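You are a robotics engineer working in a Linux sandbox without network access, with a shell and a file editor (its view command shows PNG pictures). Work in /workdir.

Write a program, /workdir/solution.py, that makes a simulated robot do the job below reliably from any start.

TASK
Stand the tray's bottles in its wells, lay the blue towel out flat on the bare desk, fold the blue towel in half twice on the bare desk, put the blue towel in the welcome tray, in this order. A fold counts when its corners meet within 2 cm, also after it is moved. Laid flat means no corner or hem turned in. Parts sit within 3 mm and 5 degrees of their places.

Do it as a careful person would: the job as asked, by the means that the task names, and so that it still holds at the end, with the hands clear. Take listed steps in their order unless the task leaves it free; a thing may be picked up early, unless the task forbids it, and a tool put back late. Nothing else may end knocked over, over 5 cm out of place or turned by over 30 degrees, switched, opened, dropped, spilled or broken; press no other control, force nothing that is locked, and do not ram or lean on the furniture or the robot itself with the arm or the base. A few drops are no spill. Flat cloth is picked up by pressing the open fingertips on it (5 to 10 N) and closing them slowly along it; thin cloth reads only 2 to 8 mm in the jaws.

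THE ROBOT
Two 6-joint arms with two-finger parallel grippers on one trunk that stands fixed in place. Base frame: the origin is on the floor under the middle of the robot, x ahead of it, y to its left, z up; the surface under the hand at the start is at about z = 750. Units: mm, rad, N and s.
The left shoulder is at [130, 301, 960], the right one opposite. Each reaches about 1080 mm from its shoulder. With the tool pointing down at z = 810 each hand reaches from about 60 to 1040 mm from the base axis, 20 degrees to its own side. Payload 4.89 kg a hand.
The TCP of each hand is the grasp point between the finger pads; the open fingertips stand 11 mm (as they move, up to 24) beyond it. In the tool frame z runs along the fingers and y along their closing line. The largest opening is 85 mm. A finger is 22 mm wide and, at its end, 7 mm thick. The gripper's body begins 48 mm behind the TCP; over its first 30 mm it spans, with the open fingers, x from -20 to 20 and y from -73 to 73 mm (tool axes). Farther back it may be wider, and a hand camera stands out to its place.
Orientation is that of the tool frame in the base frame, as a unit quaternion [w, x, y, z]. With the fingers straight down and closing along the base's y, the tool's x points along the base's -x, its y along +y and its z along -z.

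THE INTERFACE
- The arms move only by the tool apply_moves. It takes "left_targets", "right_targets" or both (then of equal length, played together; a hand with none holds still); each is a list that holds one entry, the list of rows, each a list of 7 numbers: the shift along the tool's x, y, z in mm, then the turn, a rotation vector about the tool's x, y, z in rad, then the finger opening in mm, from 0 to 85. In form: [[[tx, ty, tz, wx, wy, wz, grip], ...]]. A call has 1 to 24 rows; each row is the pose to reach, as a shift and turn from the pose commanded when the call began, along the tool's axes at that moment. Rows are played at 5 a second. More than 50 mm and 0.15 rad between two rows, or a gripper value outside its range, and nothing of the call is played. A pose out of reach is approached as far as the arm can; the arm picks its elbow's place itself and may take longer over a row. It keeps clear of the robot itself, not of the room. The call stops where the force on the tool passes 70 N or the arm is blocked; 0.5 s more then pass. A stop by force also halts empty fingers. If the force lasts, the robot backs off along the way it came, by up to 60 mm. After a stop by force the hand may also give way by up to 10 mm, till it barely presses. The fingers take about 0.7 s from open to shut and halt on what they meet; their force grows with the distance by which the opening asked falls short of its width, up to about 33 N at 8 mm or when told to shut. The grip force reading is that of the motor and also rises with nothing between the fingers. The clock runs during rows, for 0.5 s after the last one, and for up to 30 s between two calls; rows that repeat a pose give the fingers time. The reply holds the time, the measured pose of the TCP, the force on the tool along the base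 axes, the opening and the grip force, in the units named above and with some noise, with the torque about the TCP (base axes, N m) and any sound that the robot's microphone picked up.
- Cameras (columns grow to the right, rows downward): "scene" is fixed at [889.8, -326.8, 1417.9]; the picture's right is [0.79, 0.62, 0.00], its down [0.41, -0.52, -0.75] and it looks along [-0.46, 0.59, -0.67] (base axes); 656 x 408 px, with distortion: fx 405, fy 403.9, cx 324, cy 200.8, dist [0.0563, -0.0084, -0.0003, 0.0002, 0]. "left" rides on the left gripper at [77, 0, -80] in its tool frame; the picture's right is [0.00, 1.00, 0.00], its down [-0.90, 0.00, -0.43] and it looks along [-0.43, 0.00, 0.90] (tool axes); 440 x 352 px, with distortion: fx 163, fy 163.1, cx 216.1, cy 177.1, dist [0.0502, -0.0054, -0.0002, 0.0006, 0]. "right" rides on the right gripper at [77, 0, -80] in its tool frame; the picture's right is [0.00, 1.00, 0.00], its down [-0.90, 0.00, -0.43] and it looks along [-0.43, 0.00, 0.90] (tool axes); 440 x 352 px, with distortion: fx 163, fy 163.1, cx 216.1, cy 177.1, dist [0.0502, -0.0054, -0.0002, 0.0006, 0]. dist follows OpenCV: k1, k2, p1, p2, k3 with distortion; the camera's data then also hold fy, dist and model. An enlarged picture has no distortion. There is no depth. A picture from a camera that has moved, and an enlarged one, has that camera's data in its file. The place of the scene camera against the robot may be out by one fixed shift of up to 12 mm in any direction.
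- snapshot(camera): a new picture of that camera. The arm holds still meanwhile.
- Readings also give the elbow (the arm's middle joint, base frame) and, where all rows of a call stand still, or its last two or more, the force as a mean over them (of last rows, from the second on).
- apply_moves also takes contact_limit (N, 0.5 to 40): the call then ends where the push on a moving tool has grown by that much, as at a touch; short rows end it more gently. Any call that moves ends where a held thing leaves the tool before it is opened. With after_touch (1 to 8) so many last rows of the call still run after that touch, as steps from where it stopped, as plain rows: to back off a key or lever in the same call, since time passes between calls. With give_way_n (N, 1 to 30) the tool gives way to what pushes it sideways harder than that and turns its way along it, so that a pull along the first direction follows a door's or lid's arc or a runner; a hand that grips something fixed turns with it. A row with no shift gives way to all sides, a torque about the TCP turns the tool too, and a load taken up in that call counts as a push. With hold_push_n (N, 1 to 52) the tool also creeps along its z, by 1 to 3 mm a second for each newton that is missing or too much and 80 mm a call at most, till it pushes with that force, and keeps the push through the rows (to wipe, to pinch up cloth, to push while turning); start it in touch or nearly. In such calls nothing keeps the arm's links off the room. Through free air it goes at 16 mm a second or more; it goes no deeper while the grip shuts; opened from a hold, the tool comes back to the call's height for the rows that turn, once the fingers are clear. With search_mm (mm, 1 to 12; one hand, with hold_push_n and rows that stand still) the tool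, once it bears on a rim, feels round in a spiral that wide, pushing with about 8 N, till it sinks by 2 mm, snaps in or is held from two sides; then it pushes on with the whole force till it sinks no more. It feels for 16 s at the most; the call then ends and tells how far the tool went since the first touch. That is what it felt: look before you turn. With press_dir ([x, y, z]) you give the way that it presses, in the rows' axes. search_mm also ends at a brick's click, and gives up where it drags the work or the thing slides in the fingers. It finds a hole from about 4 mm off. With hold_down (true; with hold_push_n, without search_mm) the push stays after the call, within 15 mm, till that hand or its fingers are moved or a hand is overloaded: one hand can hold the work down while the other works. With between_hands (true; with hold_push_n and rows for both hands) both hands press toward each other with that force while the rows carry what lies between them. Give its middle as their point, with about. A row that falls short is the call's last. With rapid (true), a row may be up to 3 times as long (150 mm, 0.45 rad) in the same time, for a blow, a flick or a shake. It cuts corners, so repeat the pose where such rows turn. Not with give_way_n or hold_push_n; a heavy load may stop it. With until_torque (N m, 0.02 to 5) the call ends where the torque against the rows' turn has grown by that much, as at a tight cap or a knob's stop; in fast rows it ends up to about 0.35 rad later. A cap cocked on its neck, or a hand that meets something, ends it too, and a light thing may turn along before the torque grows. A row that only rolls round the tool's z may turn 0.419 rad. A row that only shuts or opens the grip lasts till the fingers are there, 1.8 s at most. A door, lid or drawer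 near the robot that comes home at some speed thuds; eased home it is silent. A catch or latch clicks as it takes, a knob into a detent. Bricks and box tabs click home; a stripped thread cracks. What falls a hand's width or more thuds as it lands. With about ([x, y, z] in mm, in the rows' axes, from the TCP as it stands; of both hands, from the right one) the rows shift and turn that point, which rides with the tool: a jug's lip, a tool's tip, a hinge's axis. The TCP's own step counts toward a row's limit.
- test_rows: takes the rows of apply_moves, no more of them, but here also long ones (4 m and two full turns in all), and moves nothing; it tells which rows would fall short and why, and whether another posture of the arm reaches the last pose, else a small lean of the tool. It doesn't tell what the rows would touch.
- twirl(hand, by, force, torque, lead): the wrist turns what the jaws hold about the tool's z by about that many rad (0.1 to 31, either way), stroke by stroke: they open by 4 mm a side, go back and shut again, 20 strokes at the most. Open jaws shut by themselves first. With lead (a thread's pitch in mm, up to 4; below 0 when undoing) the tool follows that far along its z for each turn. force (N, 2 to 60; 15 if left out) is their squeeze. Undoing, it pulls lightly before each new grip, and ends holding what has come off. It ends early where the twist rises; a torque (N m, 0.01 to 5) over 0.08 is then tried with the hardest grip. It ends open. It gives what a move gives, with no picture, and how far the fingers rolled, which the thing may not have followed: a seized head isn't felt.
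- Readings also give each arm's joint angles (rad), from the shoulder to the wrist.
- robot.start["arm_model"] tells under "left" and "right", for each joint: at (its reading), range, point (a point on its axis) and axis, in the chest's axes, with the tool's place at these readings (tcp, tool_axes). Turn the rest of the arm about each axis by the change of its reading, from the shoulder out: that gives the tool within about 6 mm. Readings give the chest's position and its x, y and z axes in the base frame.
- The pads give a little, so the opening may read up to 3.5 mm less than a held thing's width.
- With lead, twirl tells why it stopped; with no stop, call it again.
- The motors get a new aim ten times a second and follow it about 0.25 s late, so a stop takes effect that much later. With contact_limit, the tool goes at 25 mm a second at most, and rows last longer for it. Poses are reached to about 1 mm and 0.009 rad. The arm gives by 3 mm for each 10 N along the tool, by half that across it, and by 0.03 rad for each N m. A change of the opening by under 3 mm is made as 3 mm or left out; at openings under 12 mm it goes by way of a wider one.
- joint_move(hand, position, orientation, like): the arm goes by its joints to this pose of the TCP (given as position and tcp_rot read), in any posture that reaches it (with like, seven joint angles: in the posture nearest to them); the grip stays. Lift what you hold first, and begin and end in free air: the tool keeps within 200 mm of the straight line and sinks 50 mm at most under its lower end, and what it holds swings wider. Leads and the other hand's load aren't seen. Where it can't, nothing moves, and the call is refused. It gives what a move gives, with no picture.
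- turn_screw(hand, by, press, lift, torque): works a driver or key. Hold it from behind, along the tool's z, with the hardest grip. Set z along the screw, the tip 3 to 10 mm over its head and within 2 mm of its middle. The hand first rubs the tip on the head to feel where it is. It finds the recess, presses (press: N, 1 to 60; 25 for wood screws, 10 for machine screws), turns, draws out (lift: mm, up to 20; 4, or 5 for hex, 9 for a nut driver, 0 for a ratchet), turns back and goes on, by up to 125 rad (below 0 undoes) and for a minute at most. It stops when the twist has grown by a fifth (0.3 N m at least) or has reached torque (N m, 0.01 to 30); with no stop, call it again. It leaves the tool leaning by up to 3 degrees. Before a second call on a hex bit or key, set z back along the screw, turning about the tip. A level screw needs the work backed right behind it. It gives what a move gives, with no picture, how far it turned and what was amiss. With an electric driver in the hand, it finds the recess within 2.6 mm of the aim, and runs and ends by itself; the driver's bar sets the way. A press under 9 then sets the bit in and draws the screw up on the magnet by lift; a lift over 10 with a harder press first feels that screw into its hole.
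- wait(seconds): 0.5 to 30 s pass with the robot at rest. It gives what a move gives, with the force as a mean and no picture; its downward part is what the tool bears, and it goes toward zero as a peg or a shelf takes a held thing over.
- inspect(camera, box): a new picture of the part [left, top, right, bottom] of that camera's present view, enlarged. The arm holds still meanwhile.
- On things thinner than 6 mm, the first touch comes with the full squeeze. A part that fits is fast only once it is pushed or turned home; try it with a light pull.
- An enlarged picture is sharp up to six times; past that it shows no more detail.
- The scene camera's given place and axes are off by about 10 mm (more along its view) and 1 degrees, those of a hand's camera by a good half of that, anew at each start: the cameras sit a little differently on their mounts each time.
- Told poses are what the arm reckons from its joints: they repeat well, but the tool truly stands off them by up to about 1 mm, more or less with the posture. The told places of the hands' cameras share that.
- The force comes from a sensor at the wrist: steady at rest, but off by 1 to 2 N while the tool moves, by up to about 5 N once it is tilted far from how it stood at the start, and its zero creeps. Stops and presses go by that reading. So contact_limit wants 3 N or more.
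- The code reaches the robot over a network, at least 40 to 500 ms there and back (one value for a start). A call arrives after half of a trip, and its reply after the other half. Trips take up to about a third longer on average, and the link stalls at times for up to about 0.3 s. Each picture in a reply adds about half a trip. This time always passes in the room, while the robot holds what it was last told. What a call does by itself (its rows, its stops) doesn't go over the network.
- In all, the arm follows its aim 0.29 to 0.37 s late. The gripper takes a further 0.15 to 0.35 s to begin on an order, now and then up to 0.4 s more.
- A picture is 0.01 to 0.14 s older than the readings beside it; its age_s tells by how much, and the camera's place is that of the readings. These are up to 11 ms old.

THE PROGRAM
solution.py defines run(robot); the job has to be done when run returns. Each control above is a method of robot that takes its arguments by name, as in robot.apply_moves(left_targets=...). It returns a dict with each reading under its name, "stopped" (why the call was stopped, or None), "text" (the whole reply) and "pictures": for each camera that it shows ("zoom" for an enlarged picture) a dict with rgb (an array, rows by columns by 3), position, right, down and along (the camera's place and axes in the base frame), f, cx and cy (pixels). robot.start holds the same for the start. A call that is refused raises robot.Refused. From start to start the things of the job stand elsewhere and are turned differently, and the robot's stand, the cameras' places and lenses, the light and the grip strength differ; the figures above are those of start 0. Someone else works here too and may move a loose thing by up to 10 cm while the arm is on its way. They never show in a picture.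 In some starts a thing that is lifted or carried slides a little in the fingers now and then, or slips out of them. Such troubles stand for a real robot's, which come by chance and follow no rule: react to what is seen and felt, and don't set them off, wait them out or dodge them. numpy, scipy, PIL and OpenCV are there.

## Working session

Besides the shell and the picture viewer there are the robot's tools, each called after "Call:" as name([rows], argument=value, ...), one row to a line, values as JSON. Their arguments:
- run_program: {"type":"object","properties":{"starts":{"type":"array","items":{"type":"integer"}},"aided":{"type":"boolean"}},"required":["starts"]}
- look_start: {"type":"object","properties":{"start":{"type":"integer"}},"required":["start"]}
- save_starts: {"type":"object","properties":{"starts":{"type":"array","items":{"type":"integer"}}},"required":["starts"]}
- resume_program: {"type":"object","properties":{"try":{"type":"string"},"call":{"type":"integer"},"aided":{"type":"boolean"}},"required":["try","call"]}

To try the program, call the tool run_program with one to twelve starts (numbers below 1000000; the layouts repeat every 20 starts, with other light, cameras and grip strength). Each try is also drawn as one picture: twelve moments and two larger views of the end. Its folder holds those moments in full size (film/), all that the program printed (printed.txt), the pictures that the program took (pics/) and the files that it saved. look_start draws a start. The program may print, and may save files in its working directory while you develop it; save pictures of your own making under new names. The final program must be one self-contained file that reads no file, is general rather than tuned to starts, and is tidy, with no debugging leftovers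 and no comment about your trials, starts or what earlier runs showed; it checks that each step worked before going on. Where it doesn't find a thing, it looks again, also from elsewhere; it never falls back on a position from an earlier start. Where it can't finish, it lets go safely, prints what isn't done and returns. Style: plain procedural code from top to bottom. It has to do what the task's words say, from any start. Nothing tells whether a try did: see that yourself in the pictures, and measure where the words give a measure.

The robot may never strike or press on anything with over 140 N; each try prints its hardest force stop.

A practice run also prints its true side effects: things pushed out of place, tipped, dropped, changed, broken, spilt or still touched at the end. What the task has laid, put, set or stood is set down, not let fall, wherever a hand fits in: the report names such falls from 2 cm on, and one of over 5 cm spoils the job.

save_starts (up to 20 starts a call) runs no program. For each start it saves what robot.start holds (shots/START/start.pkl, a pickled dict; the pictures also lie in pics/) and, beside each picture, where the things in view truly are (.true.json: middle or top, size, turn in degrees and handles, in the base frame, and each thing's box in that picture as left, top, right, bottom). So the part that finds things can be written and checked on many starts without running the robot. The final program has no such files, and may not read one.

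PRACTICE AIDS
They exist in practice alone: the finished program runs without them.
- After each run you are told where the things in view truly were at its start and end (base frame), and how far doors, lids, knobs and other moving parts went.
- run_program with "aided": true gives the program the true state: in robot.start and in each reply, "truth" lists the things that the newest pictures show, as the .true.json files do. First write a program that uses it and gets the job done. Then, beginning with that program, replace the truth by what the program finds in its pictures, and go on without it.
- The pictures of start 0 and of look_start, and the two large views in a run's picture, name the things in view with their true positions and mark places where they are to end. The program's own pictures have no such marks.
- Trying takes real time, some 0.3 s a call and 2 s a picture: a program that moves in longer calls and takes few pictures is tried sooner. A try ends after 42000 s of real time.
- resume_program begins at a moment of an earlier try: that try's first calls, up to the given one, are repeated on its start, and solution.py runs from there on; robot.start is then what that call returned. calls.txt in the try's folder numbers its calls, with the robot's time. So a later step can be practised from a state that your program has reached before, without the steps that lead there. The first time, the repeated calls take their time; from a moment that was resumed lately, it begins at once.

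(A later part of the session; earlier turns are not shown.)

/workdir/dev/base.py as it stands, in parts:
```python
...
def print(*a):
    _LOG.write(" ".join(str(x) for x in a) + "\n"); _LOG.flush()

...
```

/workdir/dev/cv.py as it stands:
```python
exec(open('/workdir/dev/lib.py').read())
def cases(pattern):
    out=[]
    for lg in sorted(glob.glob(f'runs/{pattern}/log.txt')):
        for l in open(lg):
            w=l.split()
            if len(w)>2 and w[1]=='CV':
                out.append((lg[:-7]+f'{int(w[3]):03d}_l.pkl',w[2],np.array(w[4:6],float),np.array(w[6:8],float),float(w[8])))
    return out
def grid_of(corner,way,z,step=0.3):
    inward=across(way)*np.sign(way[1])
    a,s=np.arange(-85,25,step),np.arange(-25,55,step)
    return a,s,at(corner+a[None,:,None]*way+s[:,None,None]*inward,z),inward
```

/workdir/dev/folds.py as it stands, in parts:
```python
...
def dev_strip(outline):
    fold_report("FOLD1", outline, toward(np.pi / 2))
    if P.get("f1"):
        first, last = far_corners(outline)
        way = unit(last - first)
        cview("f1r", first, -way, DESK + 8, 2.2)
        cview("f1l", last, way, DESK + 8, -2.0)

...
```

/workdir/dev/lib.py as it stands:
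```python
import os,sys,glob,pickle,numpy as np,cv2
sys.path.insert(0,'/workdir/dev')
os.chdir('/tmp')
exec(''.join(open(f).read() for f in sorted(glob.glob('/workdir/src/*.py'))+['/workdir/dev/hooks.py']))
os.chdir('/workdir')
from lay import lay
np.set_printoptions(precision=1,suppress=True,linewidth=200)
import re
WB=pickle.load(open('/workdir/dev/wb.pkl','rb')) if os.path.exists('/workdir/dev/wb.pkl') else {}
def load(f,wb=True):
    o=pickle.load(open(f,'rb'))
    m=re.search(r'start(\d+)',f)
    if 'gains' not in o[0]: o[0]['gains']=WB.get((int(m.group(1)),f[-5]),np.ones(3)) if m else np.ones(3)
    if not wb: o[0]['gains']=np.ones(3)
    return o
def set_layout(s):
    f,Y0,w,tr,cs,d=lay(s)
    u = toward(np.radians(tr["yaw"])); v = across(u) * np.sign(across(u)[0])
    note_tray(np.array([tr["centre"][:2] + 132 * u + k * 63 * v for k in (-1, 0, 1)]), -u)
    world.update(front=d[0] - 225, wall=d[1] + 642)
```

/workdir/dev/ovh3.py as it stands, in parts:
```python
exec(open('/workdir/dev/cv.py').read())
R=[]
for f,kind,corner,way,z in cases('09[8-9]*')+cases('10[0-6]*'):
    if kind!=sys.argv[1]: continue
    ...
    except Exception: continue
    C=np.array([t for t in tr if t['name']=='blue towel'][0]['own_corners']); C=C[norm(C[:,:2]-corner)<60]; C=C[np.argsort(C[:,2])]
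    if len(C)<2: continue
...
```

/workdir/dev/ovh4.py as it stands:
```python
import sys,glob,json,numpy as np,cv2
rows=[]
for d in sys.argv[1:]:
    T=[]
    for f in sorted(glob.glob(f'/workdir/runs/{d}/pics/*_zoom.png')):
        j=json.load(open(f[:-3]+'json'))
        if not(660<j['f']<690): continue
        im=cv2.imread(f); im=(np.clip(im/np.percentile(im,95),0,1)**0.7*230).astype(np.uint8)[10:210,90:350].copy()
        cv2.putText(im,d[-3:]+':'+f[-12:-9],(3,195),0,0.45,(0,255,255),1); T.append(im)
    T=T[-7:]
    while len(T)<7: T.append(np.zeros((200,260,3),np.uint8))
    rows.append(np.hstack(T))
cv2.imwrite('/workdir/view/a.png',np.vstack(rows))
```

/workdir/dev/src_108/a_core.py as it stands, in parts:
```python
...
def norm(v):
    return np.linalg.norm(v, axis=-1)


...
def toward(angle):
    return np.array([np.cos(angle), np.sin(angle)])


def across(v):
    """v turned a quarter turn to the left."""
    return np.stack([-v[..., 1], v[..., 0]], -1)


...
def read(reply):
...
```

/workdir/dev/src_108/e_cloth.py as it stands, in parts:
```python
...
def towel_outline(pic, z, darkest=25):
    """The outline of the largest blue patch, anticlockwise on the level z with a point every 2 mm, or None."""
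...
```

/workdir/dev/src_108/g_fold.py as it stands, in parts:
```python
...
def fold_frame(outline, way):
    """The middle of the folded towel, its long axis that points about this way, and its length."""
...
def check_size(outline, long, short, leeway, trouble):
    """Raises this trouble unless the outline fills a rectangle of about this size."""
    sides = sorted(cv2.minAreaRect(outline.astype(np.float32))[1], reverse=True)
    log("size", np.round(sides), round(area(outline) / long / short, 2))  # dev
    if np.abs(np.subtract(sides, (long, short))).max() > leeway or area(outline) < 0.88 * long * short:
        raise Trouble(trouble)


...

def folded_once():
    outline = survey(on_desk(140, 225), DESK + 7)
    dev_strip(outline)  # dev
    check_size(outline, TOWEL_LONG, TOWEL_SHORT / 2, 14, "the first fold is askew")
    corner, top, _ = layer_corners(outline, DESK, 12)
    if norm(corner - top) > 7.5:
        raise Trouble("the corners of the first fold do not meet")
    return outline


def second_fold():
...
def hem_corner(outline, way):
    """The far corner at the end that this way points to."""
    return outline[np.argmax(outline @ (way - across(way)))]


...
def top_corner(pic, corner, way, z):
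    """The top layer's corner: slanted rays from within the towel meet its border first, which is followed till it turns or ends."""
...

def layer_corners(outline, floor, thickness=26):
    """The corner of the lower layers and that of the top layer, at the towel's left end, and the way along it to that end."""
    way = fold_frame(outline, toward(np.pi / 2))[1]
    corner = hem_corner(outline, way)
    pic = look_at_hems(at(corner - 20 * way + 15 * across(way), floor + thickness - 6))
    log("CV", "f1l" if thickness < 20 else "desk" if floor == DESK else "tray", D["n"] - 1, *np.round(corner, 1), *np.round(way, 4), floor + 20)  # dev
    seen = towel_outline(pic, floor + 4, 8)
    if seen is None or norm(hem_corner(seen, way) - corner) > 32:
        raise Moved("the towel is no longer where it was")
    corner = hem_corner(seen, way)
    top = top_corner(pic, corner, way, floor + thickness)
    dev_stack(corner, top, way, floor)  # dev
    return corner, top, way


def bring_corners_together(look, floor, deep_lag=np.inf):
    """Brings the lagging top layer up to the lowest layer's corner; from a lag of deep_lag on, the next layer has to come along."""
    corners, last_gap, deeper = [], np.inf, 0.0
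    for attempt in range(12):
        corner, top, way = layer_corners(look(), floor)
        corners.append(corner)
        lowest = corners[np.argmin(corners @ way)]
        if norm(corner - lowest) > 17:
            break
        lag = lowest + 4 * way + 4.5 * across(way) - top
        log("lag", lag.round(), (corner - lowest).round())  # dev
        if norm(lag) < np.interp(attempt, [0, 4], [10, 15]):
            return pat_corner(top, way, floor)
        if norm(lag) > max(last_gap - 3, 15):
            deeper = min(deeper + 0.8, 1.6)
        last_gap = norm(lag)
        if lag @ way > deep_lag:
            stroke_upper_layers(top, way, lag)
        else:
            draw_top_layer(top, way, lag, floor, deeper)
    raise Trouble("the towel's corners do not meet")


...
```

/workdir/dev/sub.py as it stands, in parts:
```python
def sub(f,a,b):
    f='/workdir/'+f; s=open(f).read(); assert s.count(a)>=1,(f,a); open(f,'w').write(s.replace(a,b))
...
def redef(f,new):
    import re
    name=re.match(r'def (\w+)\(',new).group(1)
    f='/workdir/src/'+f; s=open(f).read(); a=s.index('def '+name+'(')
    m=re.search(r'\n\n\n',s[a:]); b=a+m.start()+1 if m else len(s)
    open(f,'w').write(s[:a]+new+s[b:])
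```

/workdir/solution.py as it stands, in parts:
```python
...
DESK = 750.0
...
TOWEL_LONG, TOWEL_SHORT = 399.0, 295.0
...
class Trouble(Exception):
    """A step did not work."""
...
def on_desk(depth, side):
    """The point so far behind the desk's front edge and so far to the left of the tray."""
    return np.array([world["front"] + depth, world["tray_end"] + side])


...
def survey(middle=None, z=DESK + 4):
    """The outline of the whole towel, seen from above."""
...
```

View /workdir/view/a.png

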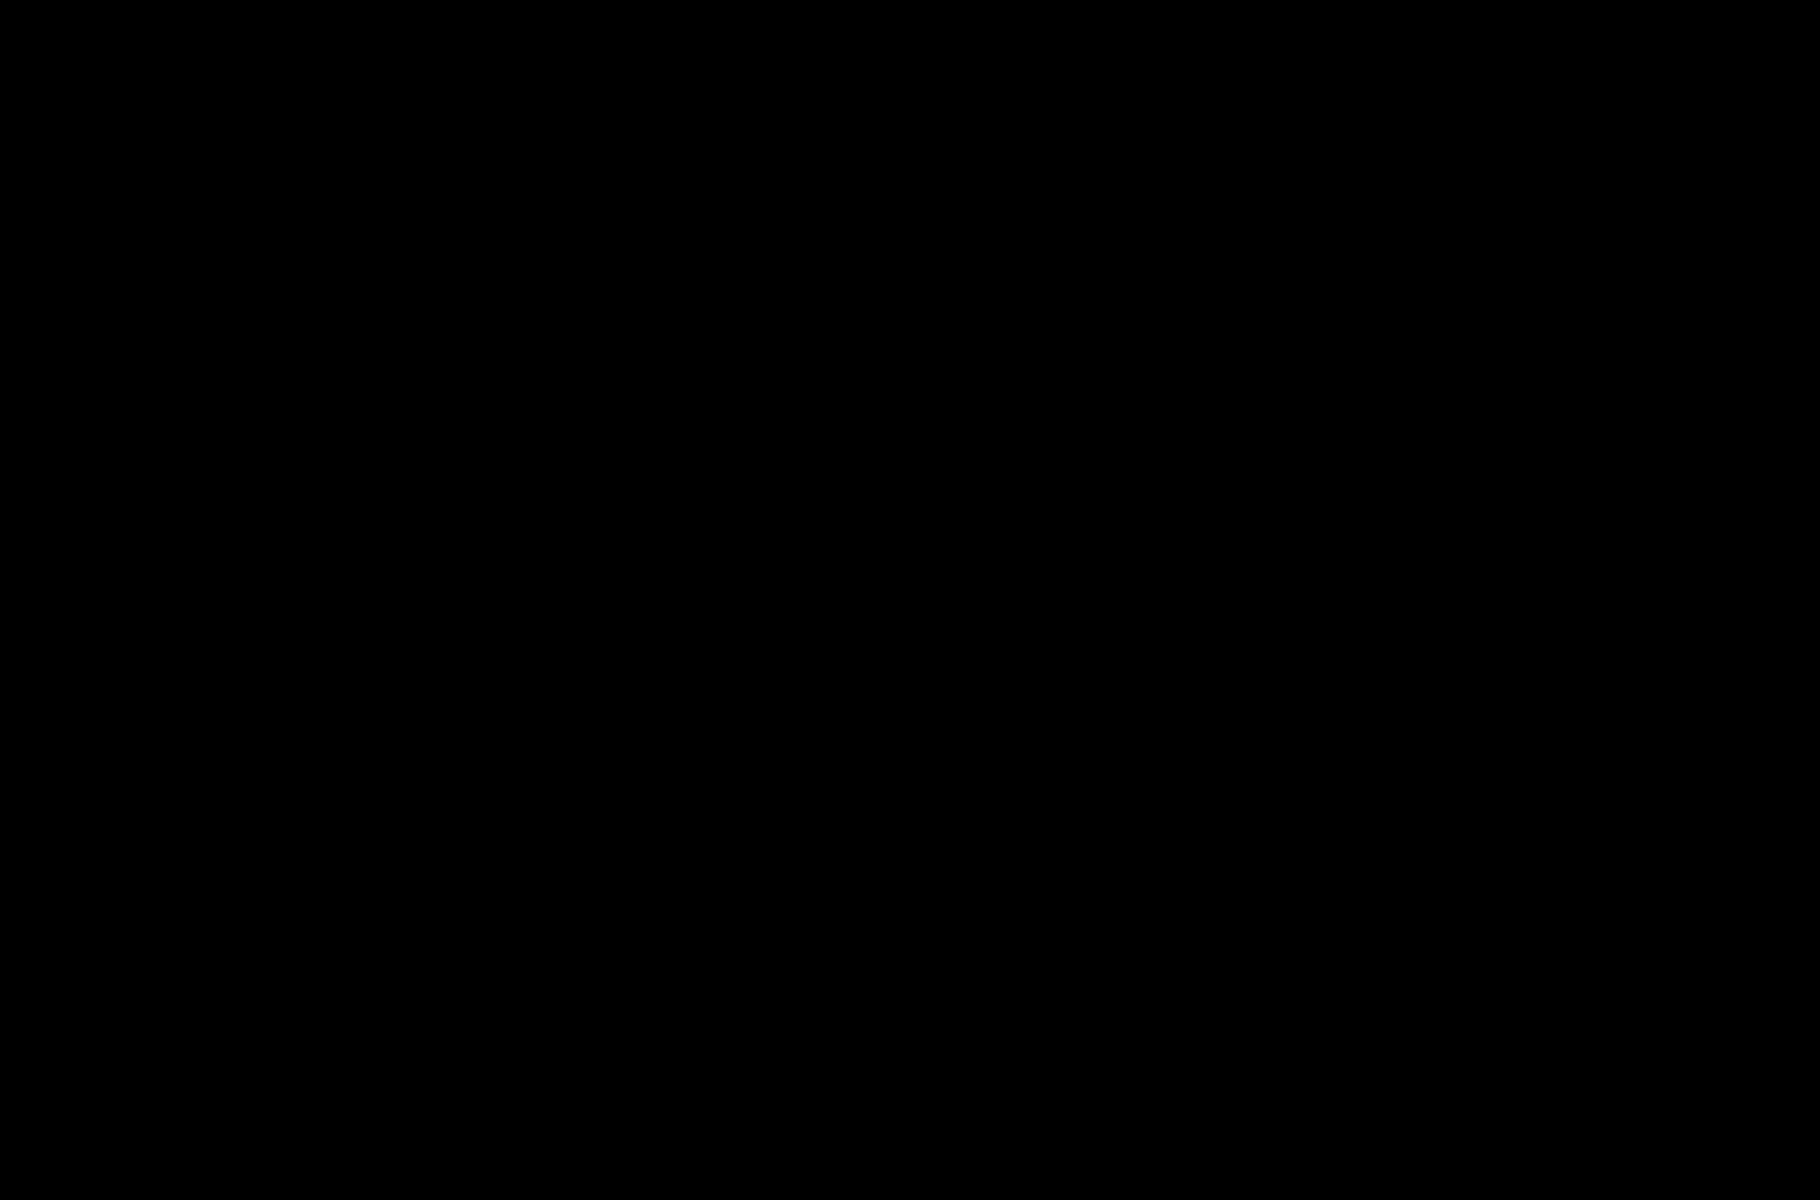

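```bash
cd /workdir && sed -i "s/if not(660<j\['f'\]<690): continue/if not(j['f']>480 and j['along'][1]<-0.35 and j['right'][0]>0.85 and j['position'][2]<960): continue/" dev/ovh4.py && python3 dev/ovh4.py 108_start667 104_start608 108_start660 108_start662 105_start627 108_start672
```

```text
(no output)
```

View /workdir/view/a.png

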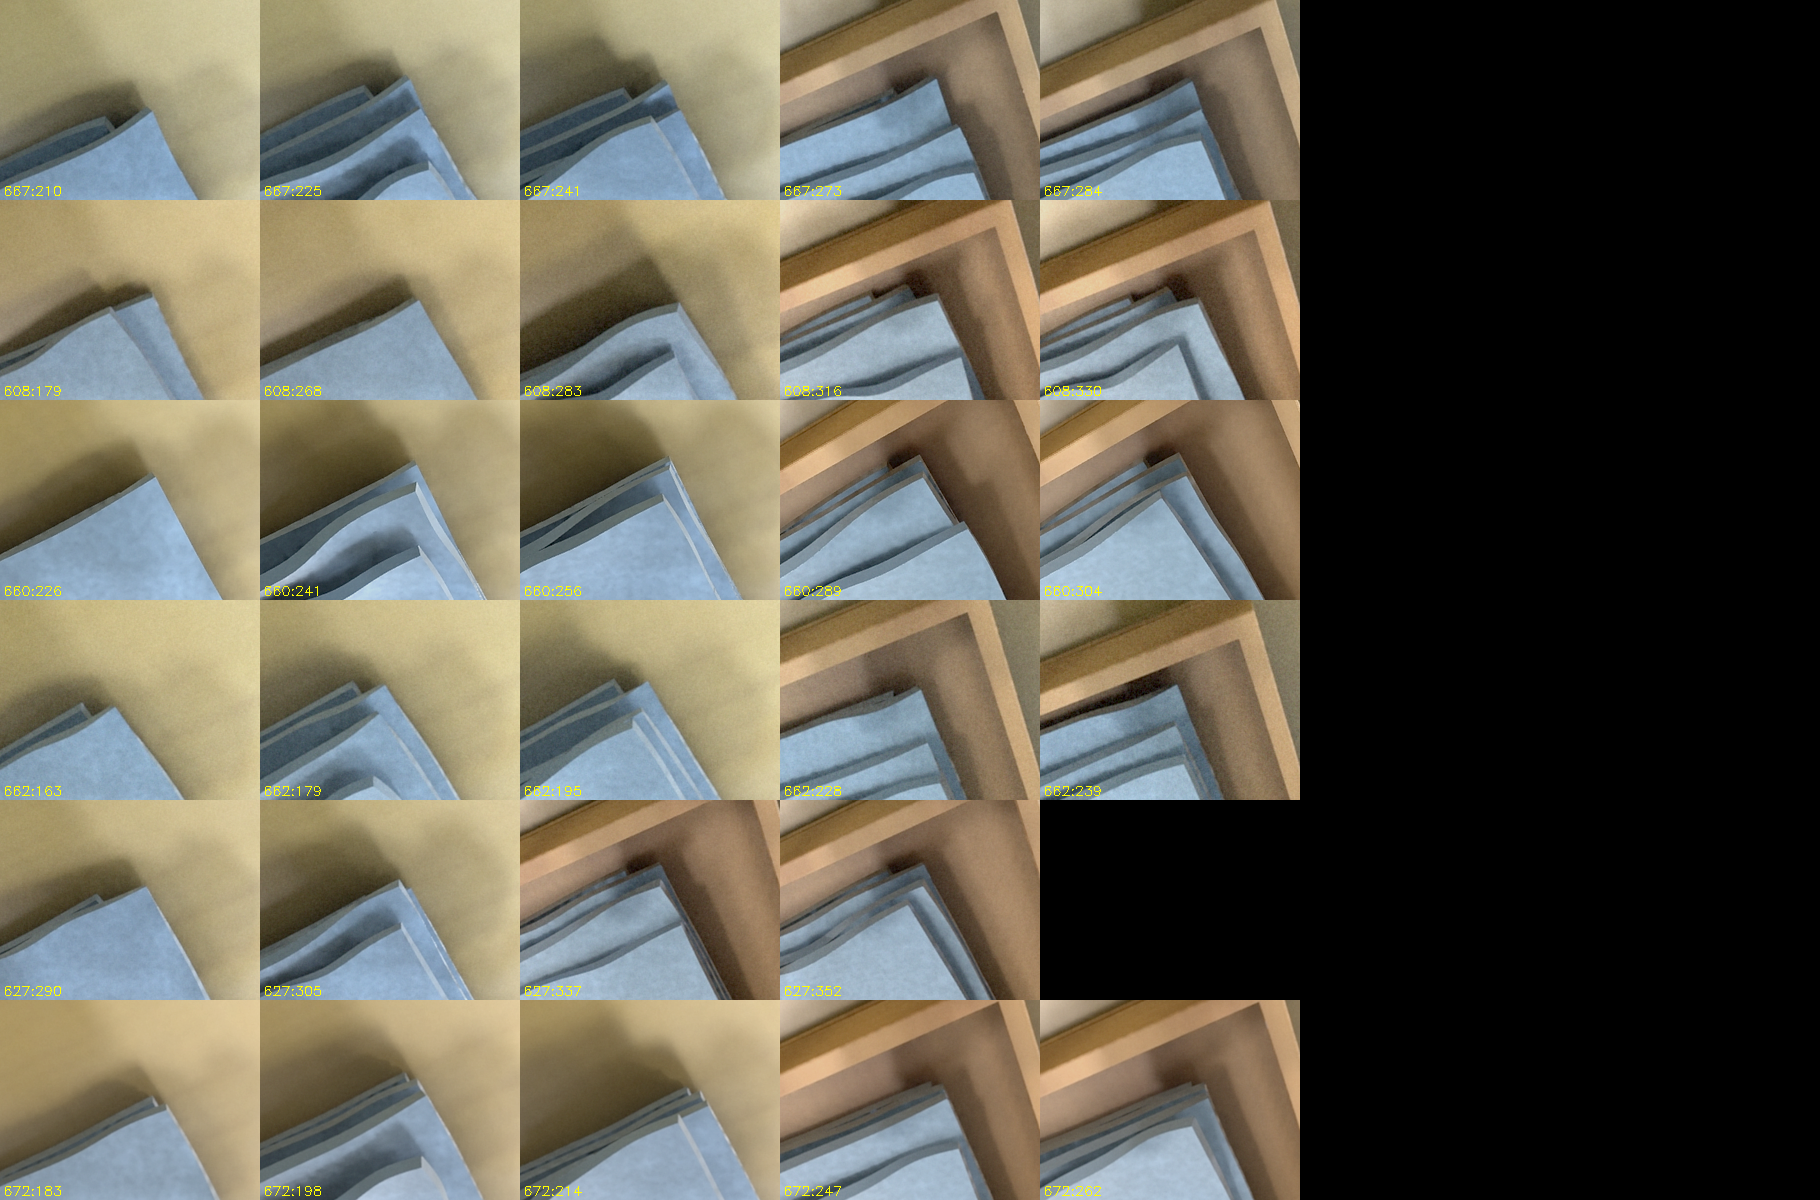

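```bash
cd /workdir && cat > dev/ovh5.py <<'EOF'
exec(open('/workdir/dev/cv.py').read())
import ast,json
R=[]
for f,kind,corner,way,z in cases('09[8-9]*')+cases('10[0-7]*'):
    if kind!='f1l': continue
    try: pic,tr,hd,w=load(f)
    except Exception: continue
    C=np.array([t for t in tr if t['name']=='blue towel'][0]['own_corners']); C=C[norm(C[:,:2]-corner)<80]; C=C[np.argsort(C[:,2])]
    if len(C)<2: continue
    d=(C[0,:2]-C[1,:2])@np.c_[way,across(way)]
    o=towel_outline(pic,754,8); c=hem_corner(o,way); top=top_corner(pic,c,way,762)
    L=open(os.path.dirname(f)+'/log.txt').read(); rest=L[L.index('CV f1l %d '%int(os.path.basename(f)[:-6]))+5:].split('CV f1l')[0]
    ms=re.findall(r'CV tray .*\n.*STACK .* true (\[\[.*\]\]) z .* XY (\d+)',rest)
    end=(np.array(ast.literal_eval(ms[-1][0]))[:,1].tolist(),int(ms[-1][1])) if ms else None
    near=o[norm(o-c)<28]
    est=[round(float((near[np.argmax(near@(way-k*across(way)))]-top)@across(way)),1) for k in (0.2,0.3,0.4,1)]
    l=(o-top)@np.c_[way,across(way)]
    R.append((round(d[1]),round(d[0]),f[5:22],est,round(norm(c-top),1),end,l[norm(l)<45]))
R.sort(key=lambda r:-r[0])
for r in R: print(*r[:-1])
img=np.full((7*150,10*190,3),255,np.uint8)
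for i,r in enumerate(R[:70]):
    ox,oy=(i%10)*190+160,(i//10)*150+60
    for a,s in r[-1]:
        if a>-18: cv2.circle(img,(int(ox-4*s),int(oy-4*a)),1,(0,0,0),-1)
    cv2.circle(img,(ox,oy),3,(0,160,0),-1); cv2.circle(img,(int(ox-4*r[0]),int(oy-4*r[1])),3,(0,0,255),-1)
    cv2.putText(img,f'{r[0]} {r[1]}',(ox-150,oy+60),0,0.5,(255,0,0),1)
cv2.imwrite('view/a.png',img)
EOF
python3 dev/ovh5.py
```

```text
56 -20 107_start649/026_ [2.3, 2.3, 2.3, 0.9] 3.6 ([0, 33, 1, -2], 36)
15 6 099_start427/422_ [16.8, 16.8, 15.2, 0.9] 3.0 ([7, -3, 8, 0], 13)
12 4 099_start438/149_ [14.8, 14.8, 2.3, 0.9] 4.3 ([5, -2, 0, -1], 19)
12 6 100_start478/127_ [12.9, 12.9, 12.9, 1.3] 3.5 ([5, -2, -2, 0], 19)
11 5 098_start408/148_ [13.0, 13.0, 12.3, 1.0] 3.4 ([1, -2, 3, 5], 10)
11 8 099_start433/251_ [11.2, 11.2, 11.2, 11.2] 13.4 None
10 9 100_start446/417_ [10.4, 10.4, 10.4, 10.1] 12.3 None
10 -4 100_start456/150_ [0.0, 0.0, 0.0, 0.0] 2.6 ([5, -2, 3, 1], 9)
10 0 103_start535/185_ [1.2, 1.2, 1.2, 1.2] 3.7 ([9, -1, 2, 4], 14)
10 3 103_start538/128_ [11.7, 11.7, 11.7, 0.7] 3.9 ([-1, 6, 0, 1], 15)
10 5 103_start558/128_ [14.4, 14.4, 1.5, 1.5] 3.8 ([9, -1, 17, 2], 23)
10 3 106_start657/381_ [11.7, 11.3, 11.3, 2.3] 4.0 ([-3, -2, 0, 5], 11)
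9 3 099_start421/413_ [9.9, 9.9, 9.9, 0.0] 3.9 ([3, -3, 5, 1], 14)
9 4 099_start433/350_ [8.6, 8.2, 8.2, 1.5] 3.3 ([-9, -12, -2, -4], 16)
9 2 099_start458/146_ [11.6, 11.6, 1.9, 1.0] 4.0 ([3, 0, 6, 3], 15)
9 2 103_start526/341_ [9.9, 9.9, 9.9, 0.4] 3.2 ([-1, -10, -6, -2], 12)
9 -1 103_start530/195_ [1.0, 1.0, 1.0, 0.5] 3.6 ([5, 0, -3, 3], 12)
8 4 098_start401/268_ [10.2, 10.2, 10.2, 0.5] 3.6 ([3, 0, 5, 2], 7)
8 2 099_start427/208_ [10.5, 10.5, 10.5, 1.8] 4.0 None
8 2 099_start437/400_ [9.6, 9.6, 9.6, 1.0] 4.0 ([-8, -5, 0, 3], 17)
8 2 106_start644/168_ [7.6, 7.6, 7.6, 1.3] 3.5 ([5, -2, -2, 4], 8)
7 1 098_start400/151_ [8.2, 8.2, 8.2, 0.9] 3.6 ([0, -2, -1, 1], 9)
7 3 098_start403/126_ [7.4, 7.4, 7.4, 0.9] 3.6 ([-3, -2, 6, 5], 11)
7 5 098_start406/168_ [8.3, 8.3, 7.5, 1.2] 3.1 ([2, -1, -2, 1], 9)
7 2 098_start410/149_ [7.9, 7.9, 1.5, 1.5] 3.3 ([-1, -2, 13, 12], 24)
7 4 099_start457/155_ [8.6, 8.6, 7.9, 1.3] 3.5 ([-6, -3, 4, 2], 16)
7 0 100_start440/150_ [8.2, 8.2, 6.8, 0.5] 4.2 ([0, -2, 2, -2], 16)
7 5 100_start442/155_ [9.0, 9.0, 8.5, 0.7] 3.9 ([1, -2, 7, 2], 16)
7 -2 100_start452/215_ [0.7, 0.7, 0.7, 0.2] 3.5 ([0, -1, 0, -1], 13)
7 3 106_start642/152_ [8.4, 8.1, 8.1, 1.0] 4.0 ([5, -2, 5, 2], 11)
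7 -5 106_start647/220_ [-0.1, -0.1, -0.1, -0.1] 2.9 ([5, -2, -2, 6], 8)
7 2 106_start655/146_ [7.8, 7.8, 7.8, 0.7] 3.9 ([5, -1, 12, 5], 14)
7 2 106_start658/290_ [7.9, 7.9, 7.9, 0.7] 2.0 ([1, -2, -5, 1], 13)
6 -2 098_start409/189_ [2.1, 1.7, 1.7, 1.7] 3.6 ([-1, -3, 5, 9], 12)
6 -2 098_start417/224_ [7.8, 7.8, 1.0, 1.0] 3.4 ([-1, -10, -2, 6], 30)
6 3 099_start422/168_ [6.1, 6.1, 6.1, 6.1] 6.2 ([0, -1, 2, 0], 14)
6 2 099_start430/131_ [8.1, 8.1, 8.1, 0.7] 3.3 ([3, -1, 9, 3], 13)
6 2 099_start437/582_ [5.6, 5.6, 5.6, 5.6] 6.9 ([-3, -3, 3, 3], 13)
6 0 100_start443/149_ [5.5, 5.5, 5.5, 0.8] 3.6 ([-1, -2, 4, 0], 14)
6 1 106_start650/145_ [9.1, 1.5, 1.5, 0.2] 2.9 ([5, -2, 12, 5], 15)
6 1 106_start652/150_ [6.6, 6.6, 6.6, 0.7] 4.6 ([15, 10, -1, 1], 16)
6 7 106_start657/254_ [7.1, 7.1, 7.1, 5.5] 9.4 None
5 0 098_start414/148_ [4.6, 4.6, 4.6, 1.3] 3.5 ([2, -2, 1, 1], 10)
5 0 098_start418/179_ [1.3, 1.3, 1.3, 1.3] 3.5 ([-1, -2, 3, 4], 18)
5 2 099_start429/310_ [6.4, 6.4, 5.6, 5.6] 5.7 ([0, -3, -2, 4], 9)
5 1 100_start455/146_ [5.9, 5.9, 5.5, 0.7] 2.6 ([1, 0, 5, 3], 11)
5 3 103_start522/196_ [7.9, 7.9, 7.9, 1.0] 4.0 ([3, -1, 7, 2], 9)
5 1 103_start524/146_ [5.9, 5.9, 5.9, 0.7] 3.3 ([1, -1, 3, 1], 13)
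5 1 103_start527/357_ [6.2, 6.2, 5.4, 1.2] 3.7 ([5, 1, 3, 2], 13)
5 1 103_start528/145_ [5.4, 5.4, 5.4, 0.7] 3.9 None
5 1 103_start532/185_ [7.3, 7.3, 7.3, 1.3] 3.5 ([3, -2, 5, 4], 10)
5 2 103_start557/188_ [5.4, 5.4, 5.4, 4.5] 5.1 ([1, -2, -1, 0], 8)
5 3 106_start640/150_ [5.7, 5.7, 5.7, 5.0] 5.2 ([2, -2, -1, 5], 7)
5 1 106_start643/146_ [5.8, 5.5, 5.5, 1.2] 3.7 ([4, -1, -1, 3], 14)
5 3 106_start645/151_ [7.8, 7.8, 7.8, 0.9] 4.3 ([3, -1, -3, 3], 10)
4 3 099_start425/240_ [5.4, 5.4, 5.4, 4.3] 4.5 ([-2, 0, 0, 0], 7)
4 -4 099_start439/198_ [0.9, 0.9, 0.9, 0.9] 3.6 ([3, 0, 11, 6], 11)
4 2 100_start444/146_ [5.6, 5.6, 5.6, 5.6] 5.7 ([-1, -1, 1, 0], 17)
4 0 100_start451/148_ [6.6, 1.5, 1.5, 1.5] 3.8 ([-3, -3, -1, -2], 13)
4 0 100_start477/170_ [2.6, 2.6, 2.0, 2.0] 2.9 ([-11, -9, -2, -6], 25)
3 1 098_start411/144_ [4.2, 4.2, 4.2, 4.2] 4.2 ([-6, -2, 1, 2], 14)
3 2 100_start448/148_ [4.6, 4.5, 4.5, 4.5] 4.5 ([1, -1, 3, 4], 8)
-9 3 103_start527/222_ [-9.0, -9.0, -9.0, -9.0] 9.4 None
-11 -1 098_start407/185_ [-8.2, -8.2, -8.2, -8.9] 9.7 ([-1, 13, 7, 6], 21)
-11 -2 103_start528/435_ [-10.5, -10.5, -11.0, -11.0] 11.3 None
-12 -9 099_start427/300_ [15.1, 15.1, 14.4, 1.0] 3.4 None
-12 -2 100_start452/149_ [-12.3, -12.5, -12.5, -12.5] 12.9 None
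-12 -7 106_start658/147_ [0.5, 0.5, 0.5, -11.2] 13.3 None
-13 -3 099_start433/150_ [-12.7, -12.7, -12.7, -12.7] 13.2 None
-14 1 099_start425/151_ [-12.9, -12.9, -12.9, -13.7] 13.7 None
-51 16 103_start537/354_ [1.3, 1.3, 1.3, 1.3] 2.9 ([47, -1, 1, -2], 50)
```

View /workdir/view/a.png

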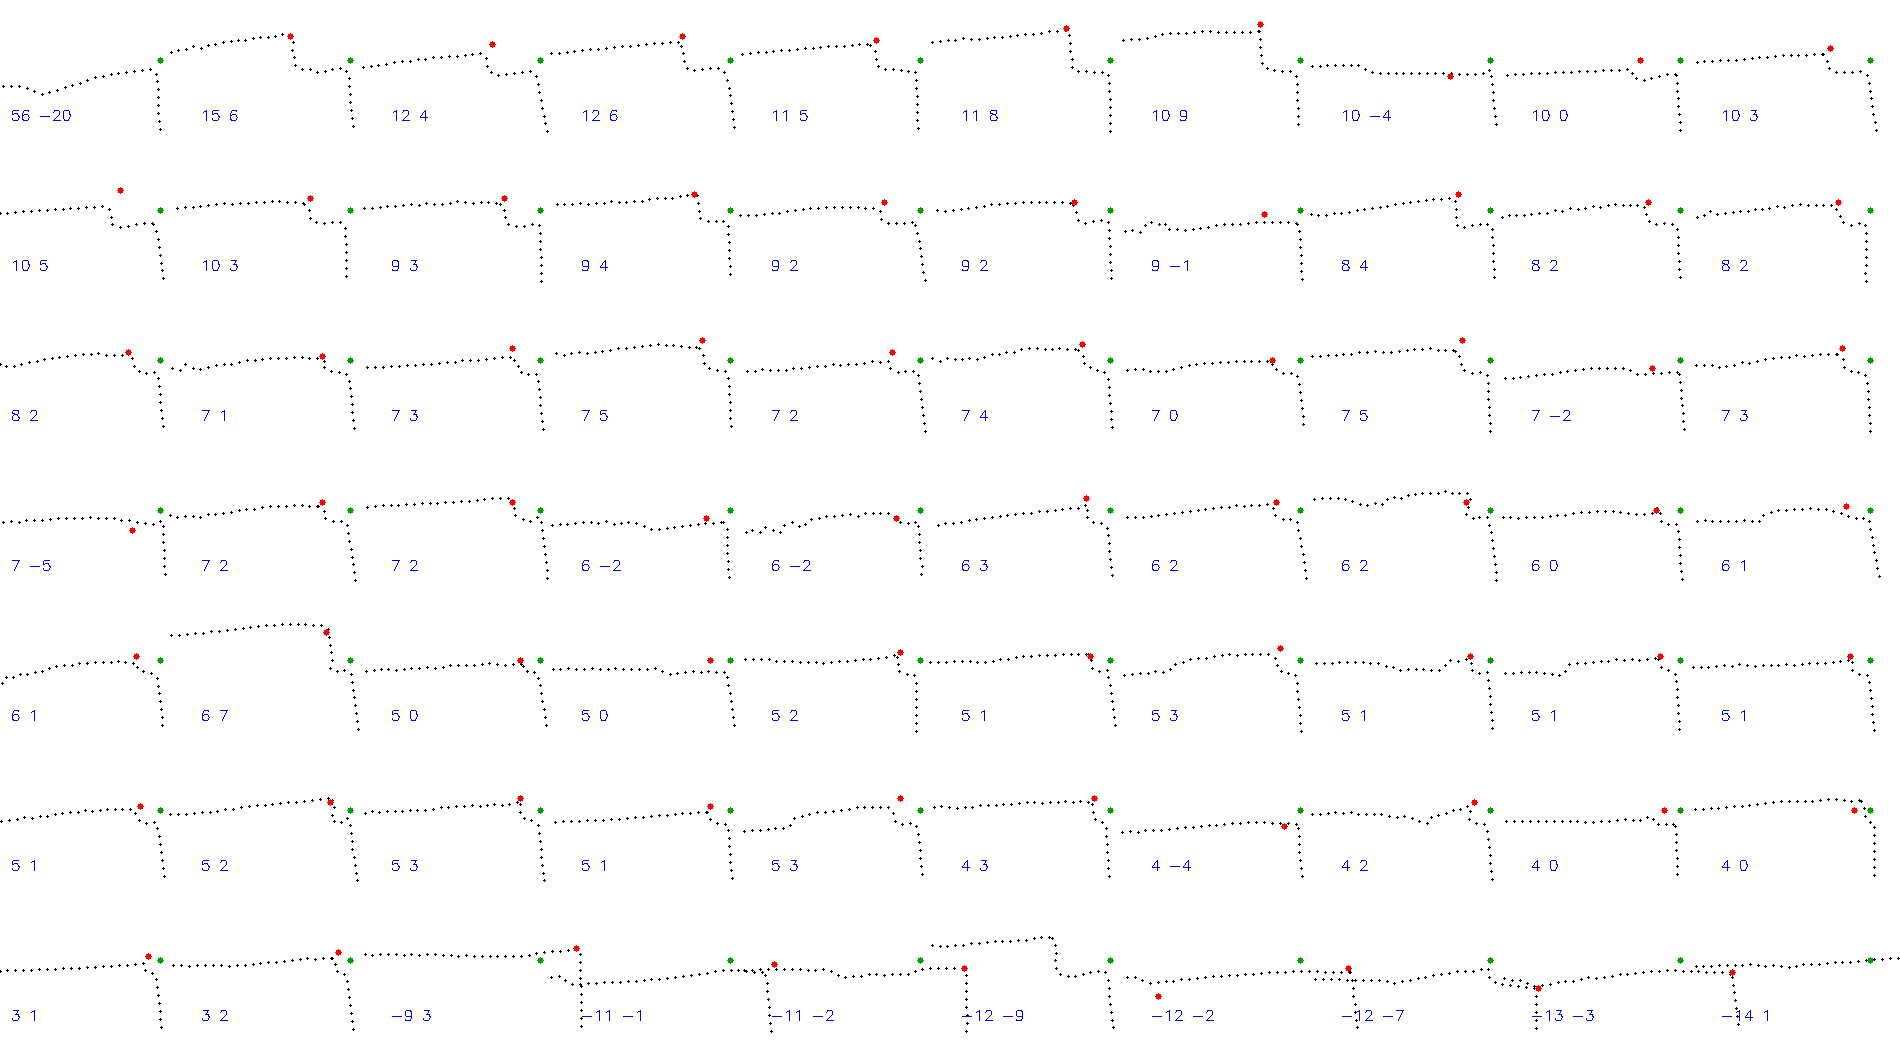

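```bash
cd /workdir && sed -n 5,72p src/b_see.py; cat > dev/ovh6.py <<'EOF'
exec(open('/workdir/dev/lib.py').read())
import ast,json
R=[]
for run in ('097','104','105','108'):
    for l in open(f'dev/ends_{run}.txt'):
        s,c=l.split(' ',1); C=np.array(ast.literal_eval(c)); C=C[np.argsort(C[:,2])]
        fs=sorted(glob.glob(f'runs/{run}_start{s}/pics/*_zoom.png')); last=None; prev=None
        for f in fs:
            j=json.load(open(f[:-3]+'json'))
            if j['f']>480 and j['along'][1]<-0.35 and j['right'][0]>0.85 and j['position'][2]<960 and prev:
                mk=lambda f,j:{**{k:np.array(v) if isinstance(v,list) else v for k,v in j.items()},'rgb':cv2.imread(f)[:,:,::-1],'gains':np.ones(3)}
                o=towel_outline(mk(*prev),757)
                if o is not None and np.ptp(o[:,1])>350: last=(mk(f,j),fold_frame(o,toward(np.pi/2))[1])
            prev=(f,j)
        if not last: continue
        pic,way=last
        o=towel_outline(pic,754,8); c=hem_corner(o,way); top=top_corner(pic,c,way,762); near=o[norm(o-c)<28]
        est=[round(float((near[np.argmax(near@(way-k*across(way)))]-top)@across(way)),1) for k in (0.1,0.15,0.2,0.3)]
        R.append((int(C[1,0]-C[0,0]),s,est,round(norm(C[:,None,:2]-C[:,:2]).max())))
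for r in sorted(R,reverse=True): print(*r)
EOF
python3 dev/ovh6.py
```

```text
def corrected(pic, fix):
    """The picture with its camera turned by fix[:3] / 200 and shifted by fix[3:], in the camera's own axes."""
    axes = np.c_[pic["right"], pic["down"], pic["along"]]
    right, downward, along = (axes @ turned(fix[:3] / 200)).T
    return dict(pic, position=pic["position"] + axes @ fix[3:], right=right, down=downward, along=along)


def picture(h, box):
    pic = read(world["robot"].inspect(camera=h, box=[float(b) for b in box]))["pictures"]["zoom"]
    pic = corrected(dict(pic, gains=hand[h]["gains"]), hand[h]["fix"])
    dev_keep(h, pic)  # dev
    return pic


def view_pose(target, distance, yaw, lean):
    R = down(yaw, lean, yaw + np.pi)
    return target - R @ (CAMERA + distance * unit([-0.26, 0, 0.966])), R


def look_at(h, target, distance, half_width, yaw=0.0, lean=0.26):
    """Takes a picture of the target from about that distance, clear of the fingers."""
    p, R = view_pose(target, distance, yaw, lean)
    for _ in range(30):
        if not reaches(h, p, R):
            p = p + at(10 * unit(ARM_BASE[h] + [450, 0] - p[:2]), 0)
    travel({h: [rise(h, min(p[2], 900)), (p, R, 85)]}, rest=1)
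    return picture(h, [216 - half_width, 150 - 0.8 * half_width, 216 + half_width, 150 + 0.8 * half_width])


def project(pic, points):
    d = np.asarray(points, float) - pic["position"]
    depth = d @ pic["along"]
    return np.stack([pic["cx"] + pic["f"] * (d @ pic["right"]) / depth, pic["cy"] + pic["f"] * (d @ pic["down"]) / depth], -1)


def on_level(pic, pixels, z):
    """Where the rays of these pixels meet the level z, as x and y."""
    uv = (np.asarray(pixels, float) - [pic["cx"], pic["cy"]]) / pic["f"]
    ray = pic["along"] + uv[..., :1] * pic["right"] + uv[..., 1:] * pic["down"]
    return pic["position"][:2] + ray[..., :2] * (z - pic["position"][2]) / np.minimum(ray[..., 2:], -0.05)


def in_view(pic, points, margin=0):
    uv = project(pic, points)
    return np.all((uv >= margin) & (uv <= np.array(pic["rgb"].shape[1::-1]) - 1 - margin), axis=-1)


def sample(pic, image, points):
    uv = project(pic, points)
    return map_coordinates(image, [uv[..., 1], uv[..., 0]], order=1, mode="nearest")


def channels(pic, blur=0.7):
    return cv2.split(cv2.GaussianBlur((pic["rgb"] * pic["gains"]).astype(np.float32), (0, 0), blur))


def level_grid(pic, z, step):
    """A grid of points on the level z over all that the picture shows; its rows run along x."""
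    h, w = pic["rgb"].shape[:2]
    seen = np.clip(on_level(pic, [[0, 0], [w, 0], [0, h], [w, h]], z), pic["position"][:2] - 560, pic["position"][:2] + 560)
    xs, ys = (np.arange(low, high, step) for low, high in zip(seen.min(0), seen.max(0)))
    return at(np.stack(np.meshgrid(xs, ys, indexing="ij"), -1), z)


def towel_mask(pic, darkest=25):
    r, g, b = channels(pic, 0.8)
    return ((b - r > 0.08 * (b + r + 10)) & (b > g) & (b > darkest)).astype(np.uint8)

15 667 [17.8, 17.8, 17.8, 2.2] 21
14 608 [1.8, 1.8, 1.8, 1.8] 25
12 627 [17.6, 17.6, 1.6, 1.6] 13
11 660 [1.7, 1.7, 1.7, 1.7] 13
9 662 [12.1, 12.1, 12.1, 12.1] 15
8 612 [9.5, 9.5, 9.5, 9.5] 13
8 605 [10.7, 10.7, 10.7, 10.7] 12
7 626 [5.3, 5.3, 5.3, 5.3] 8
7 615 [8.4, 8.4, 8.4, 8.4] 8
7 604 [6.7, 6.7, 6.7, 6.7] 12
6 675 [6.0, 6.0, 6.0, 6.0] 8
6 669 [16.6, 6.7, 6.7, 6.7] 7
6 636 [6.8, 6.8, 6.8, 6.8] 8
6 628 [6.6, 6.6, 6.6, 6.6] 10
6 602 [11.7, 9.8, 9.8, 9.7] 11
5 677 [16.1, 16.1, 16.1, 16.1] 13
5 664 [6.0, 6.0, 6.0, 5.6] 9
5 663 [1.5, 1.5, 1.5, 1.5] 6
5 629 [7.6, 7.6, 7.4, 7.4] 21
5 603 [11.2, 1.5, 1.5, 1.5] 10
5 303 [5.7, 5.7, 5.7, 5.7] 13
4 672 [4.5, 4.5, 4.5, 4.5] 4
4 639 [6.9, 6.9, 6.9, 6.9] 13
4 631 [6.1, 6.1, 6.1, 6.1] 4
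4 621 [9.3, 9.3, 9.3, 7.5] 11
4 620 [4.0, 4.0, 4.0, 4.0] 8
4 610 [1.5, 1.5, 1.5, 1.5] 7
4 607 [5.6, 5.6, 5.6, 5.6] 11
4 316 [7.1, 7.1, 7.1, 7.1] 11
4 315 [6.9, 6.9, 6.9, 6.9] 9
4 313 [10.4, 8.4, 8.4, 8.4] 10
4 312 [4.8, 4.8, 4.8, 4.8] 9
4 305 [7.8, 7.8, 7.8, 7.8] 13
4 301 [6.0, 6.0, 6.0, 6.0] 9
3 678 [1.3, 1.3, 1.3, 1.3] 9
3 665 [1.5, 1.5, 1.5, 1.5] 7
3 638 [2.0, 2.0, 2.0, 2.0] 8
3 634 [3.5, 3.5, 3.5, 3.5] 6
3 617 [7.4, 7.4, 7.4, 7.4] 11
3 302 [10.4, 8.4, 8.4, 8.4] 9
3 300 [4.3, 4.3, 4.3, 4.3] 16
2 613 [6.1, 6.1, 6.1, 6.1] 15
2 304 [8.3, 8.3, 8.3, 8.3] 12
1 637 [4.9, 4.9, 4.9, 4.9] 6
-3 618 [3.2, 3.2, 3.2, 3.2] 12
-4 670 [5.5, 1.6, 1.6, -4.1] 9
-4 317 [4.8, 4.8, 4.5, 4.5] 13
-5 318 [0.0, 0.0, 0.0, 0.0] 17
```

```bash
cd /workdir && python3 - <<'EOF'
import sys; sys.path.insert(0,'dev')
from sub import *
redef('g_fold.py','''def folded_once():
    outline = survey(on_desk(140, 225), DESK + 7)
    dev_strip(outline)  # dev
    check_size(outline, TOWEL_LONG, TOWEL_SHORT / 2, 14, "the first fold is askew")
    hems, top, way = see_layers(outline, DESK, 12)
    overhang = (hem_corner(hems, way, 0.15) - top) @ across(way)
    if norm(hem_corner(hems, way) - top) > 7.5 or overhang > 14:
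        raise Trouble("the corners of the first fold do not meet")
    return outline
''')
redef('g_fold.py','''def hem_corner(outline, way, outward=1.0):
    """The far corner at the end that this way points to; with little weight outward, that of a layer that peeps out at the end."""
    return outline[np.argmax(outline @ (way - outward * across(way)))]
''')
sub('src/g_fold.py','''def layer_corners(outline, floor, thickness=26):
    """The corner of the lower layers and that of the top layer, at the towel's left end, and the way along it to that end."""''','''def see_layers(outline, floor, thickness=26):
    """The outline round the corners at the towel's left end, the top layer's corner, and the way along the towel to that end."""''')
sub('src/g_fold.py','''    return corner, top, way
''','''    return seen[norm(seen - corner) < 28], top, way
''')
sub('src/g_fold.py','''        corner, top, way = layer_corners(look(), floor)
''','''        hems, top, way = see_layers(look(), floor)
        corner = hem_corner(hems, way)
''')
EOF
dev/final.sh && cp solution.py dev/solution_109.py && cp -r src dev/src_109 && diff dev/solution_108.py solution.py; python3 dev/lint.py solution.py | tail; awk 'length>140' solution.py | wc -l; grep -c "layer_corners\|# dev\|open(" solution.py
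```

```text
built
1207,1208c1207,1209
<     corner, top, _ = layer_corners(outline, DESK, 12)
<     if norm(corner - top) > 7.5:
---
>     hems, top, way = see_layers(outline, DESK, 12)
>     overhang = (hem_corner(hems, way, 0.15) - top) @ across(way)
>     if norm(hem_corner(hems, way) - top) > 7.5 or overhang > 14:
1234,1236c1235,1237
< def hem_corner(outline, way):
<     """The far corner at the end that this way points to."""
<     return outline[np.argmax(outline @ (way - across(way)))]
---
> def hem_corner(outline, way, outward=1.0):
>     """The far corner at the end that this way points to; with little weight outward, that of a layer that peeps out at the end."""
>     return outline[np.argmax(outline @ (way - outward * across(way)))]
1314,1315c1315,1316
< def layer_corners(outline, floor, thickness=26):
<     """The corner of the lower layers and that of the top layer, at the towel's left end, and the way along it to that end."""
---
> def see_layers(outline, floor, thickness=26):
>     """The outline round the corners at the towel's left end, the top layer's corner, and the way along the towel to that end."""
1324c1325
<     return corner, top, way
---
>     return seen[norm(seen - corner) < 28], top, way
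1331c1332,1333
<         corner, top, way = layer_corners(look(), floor)
---
>         hems, top, way = see_layers(look(), floor)
>         corner = hem_corner(hems, way)
unused local off_tray put_towel_down
unused local end put_towel_down
unused local all_tips corner_holds
unused local corners holds
unused local stage draw_over_edge
unused local p sweep_shut
unused local R sweep_shut
unused local side sweep_shut
unused local heights put_in_tray
unused {'run'}
0
0
```

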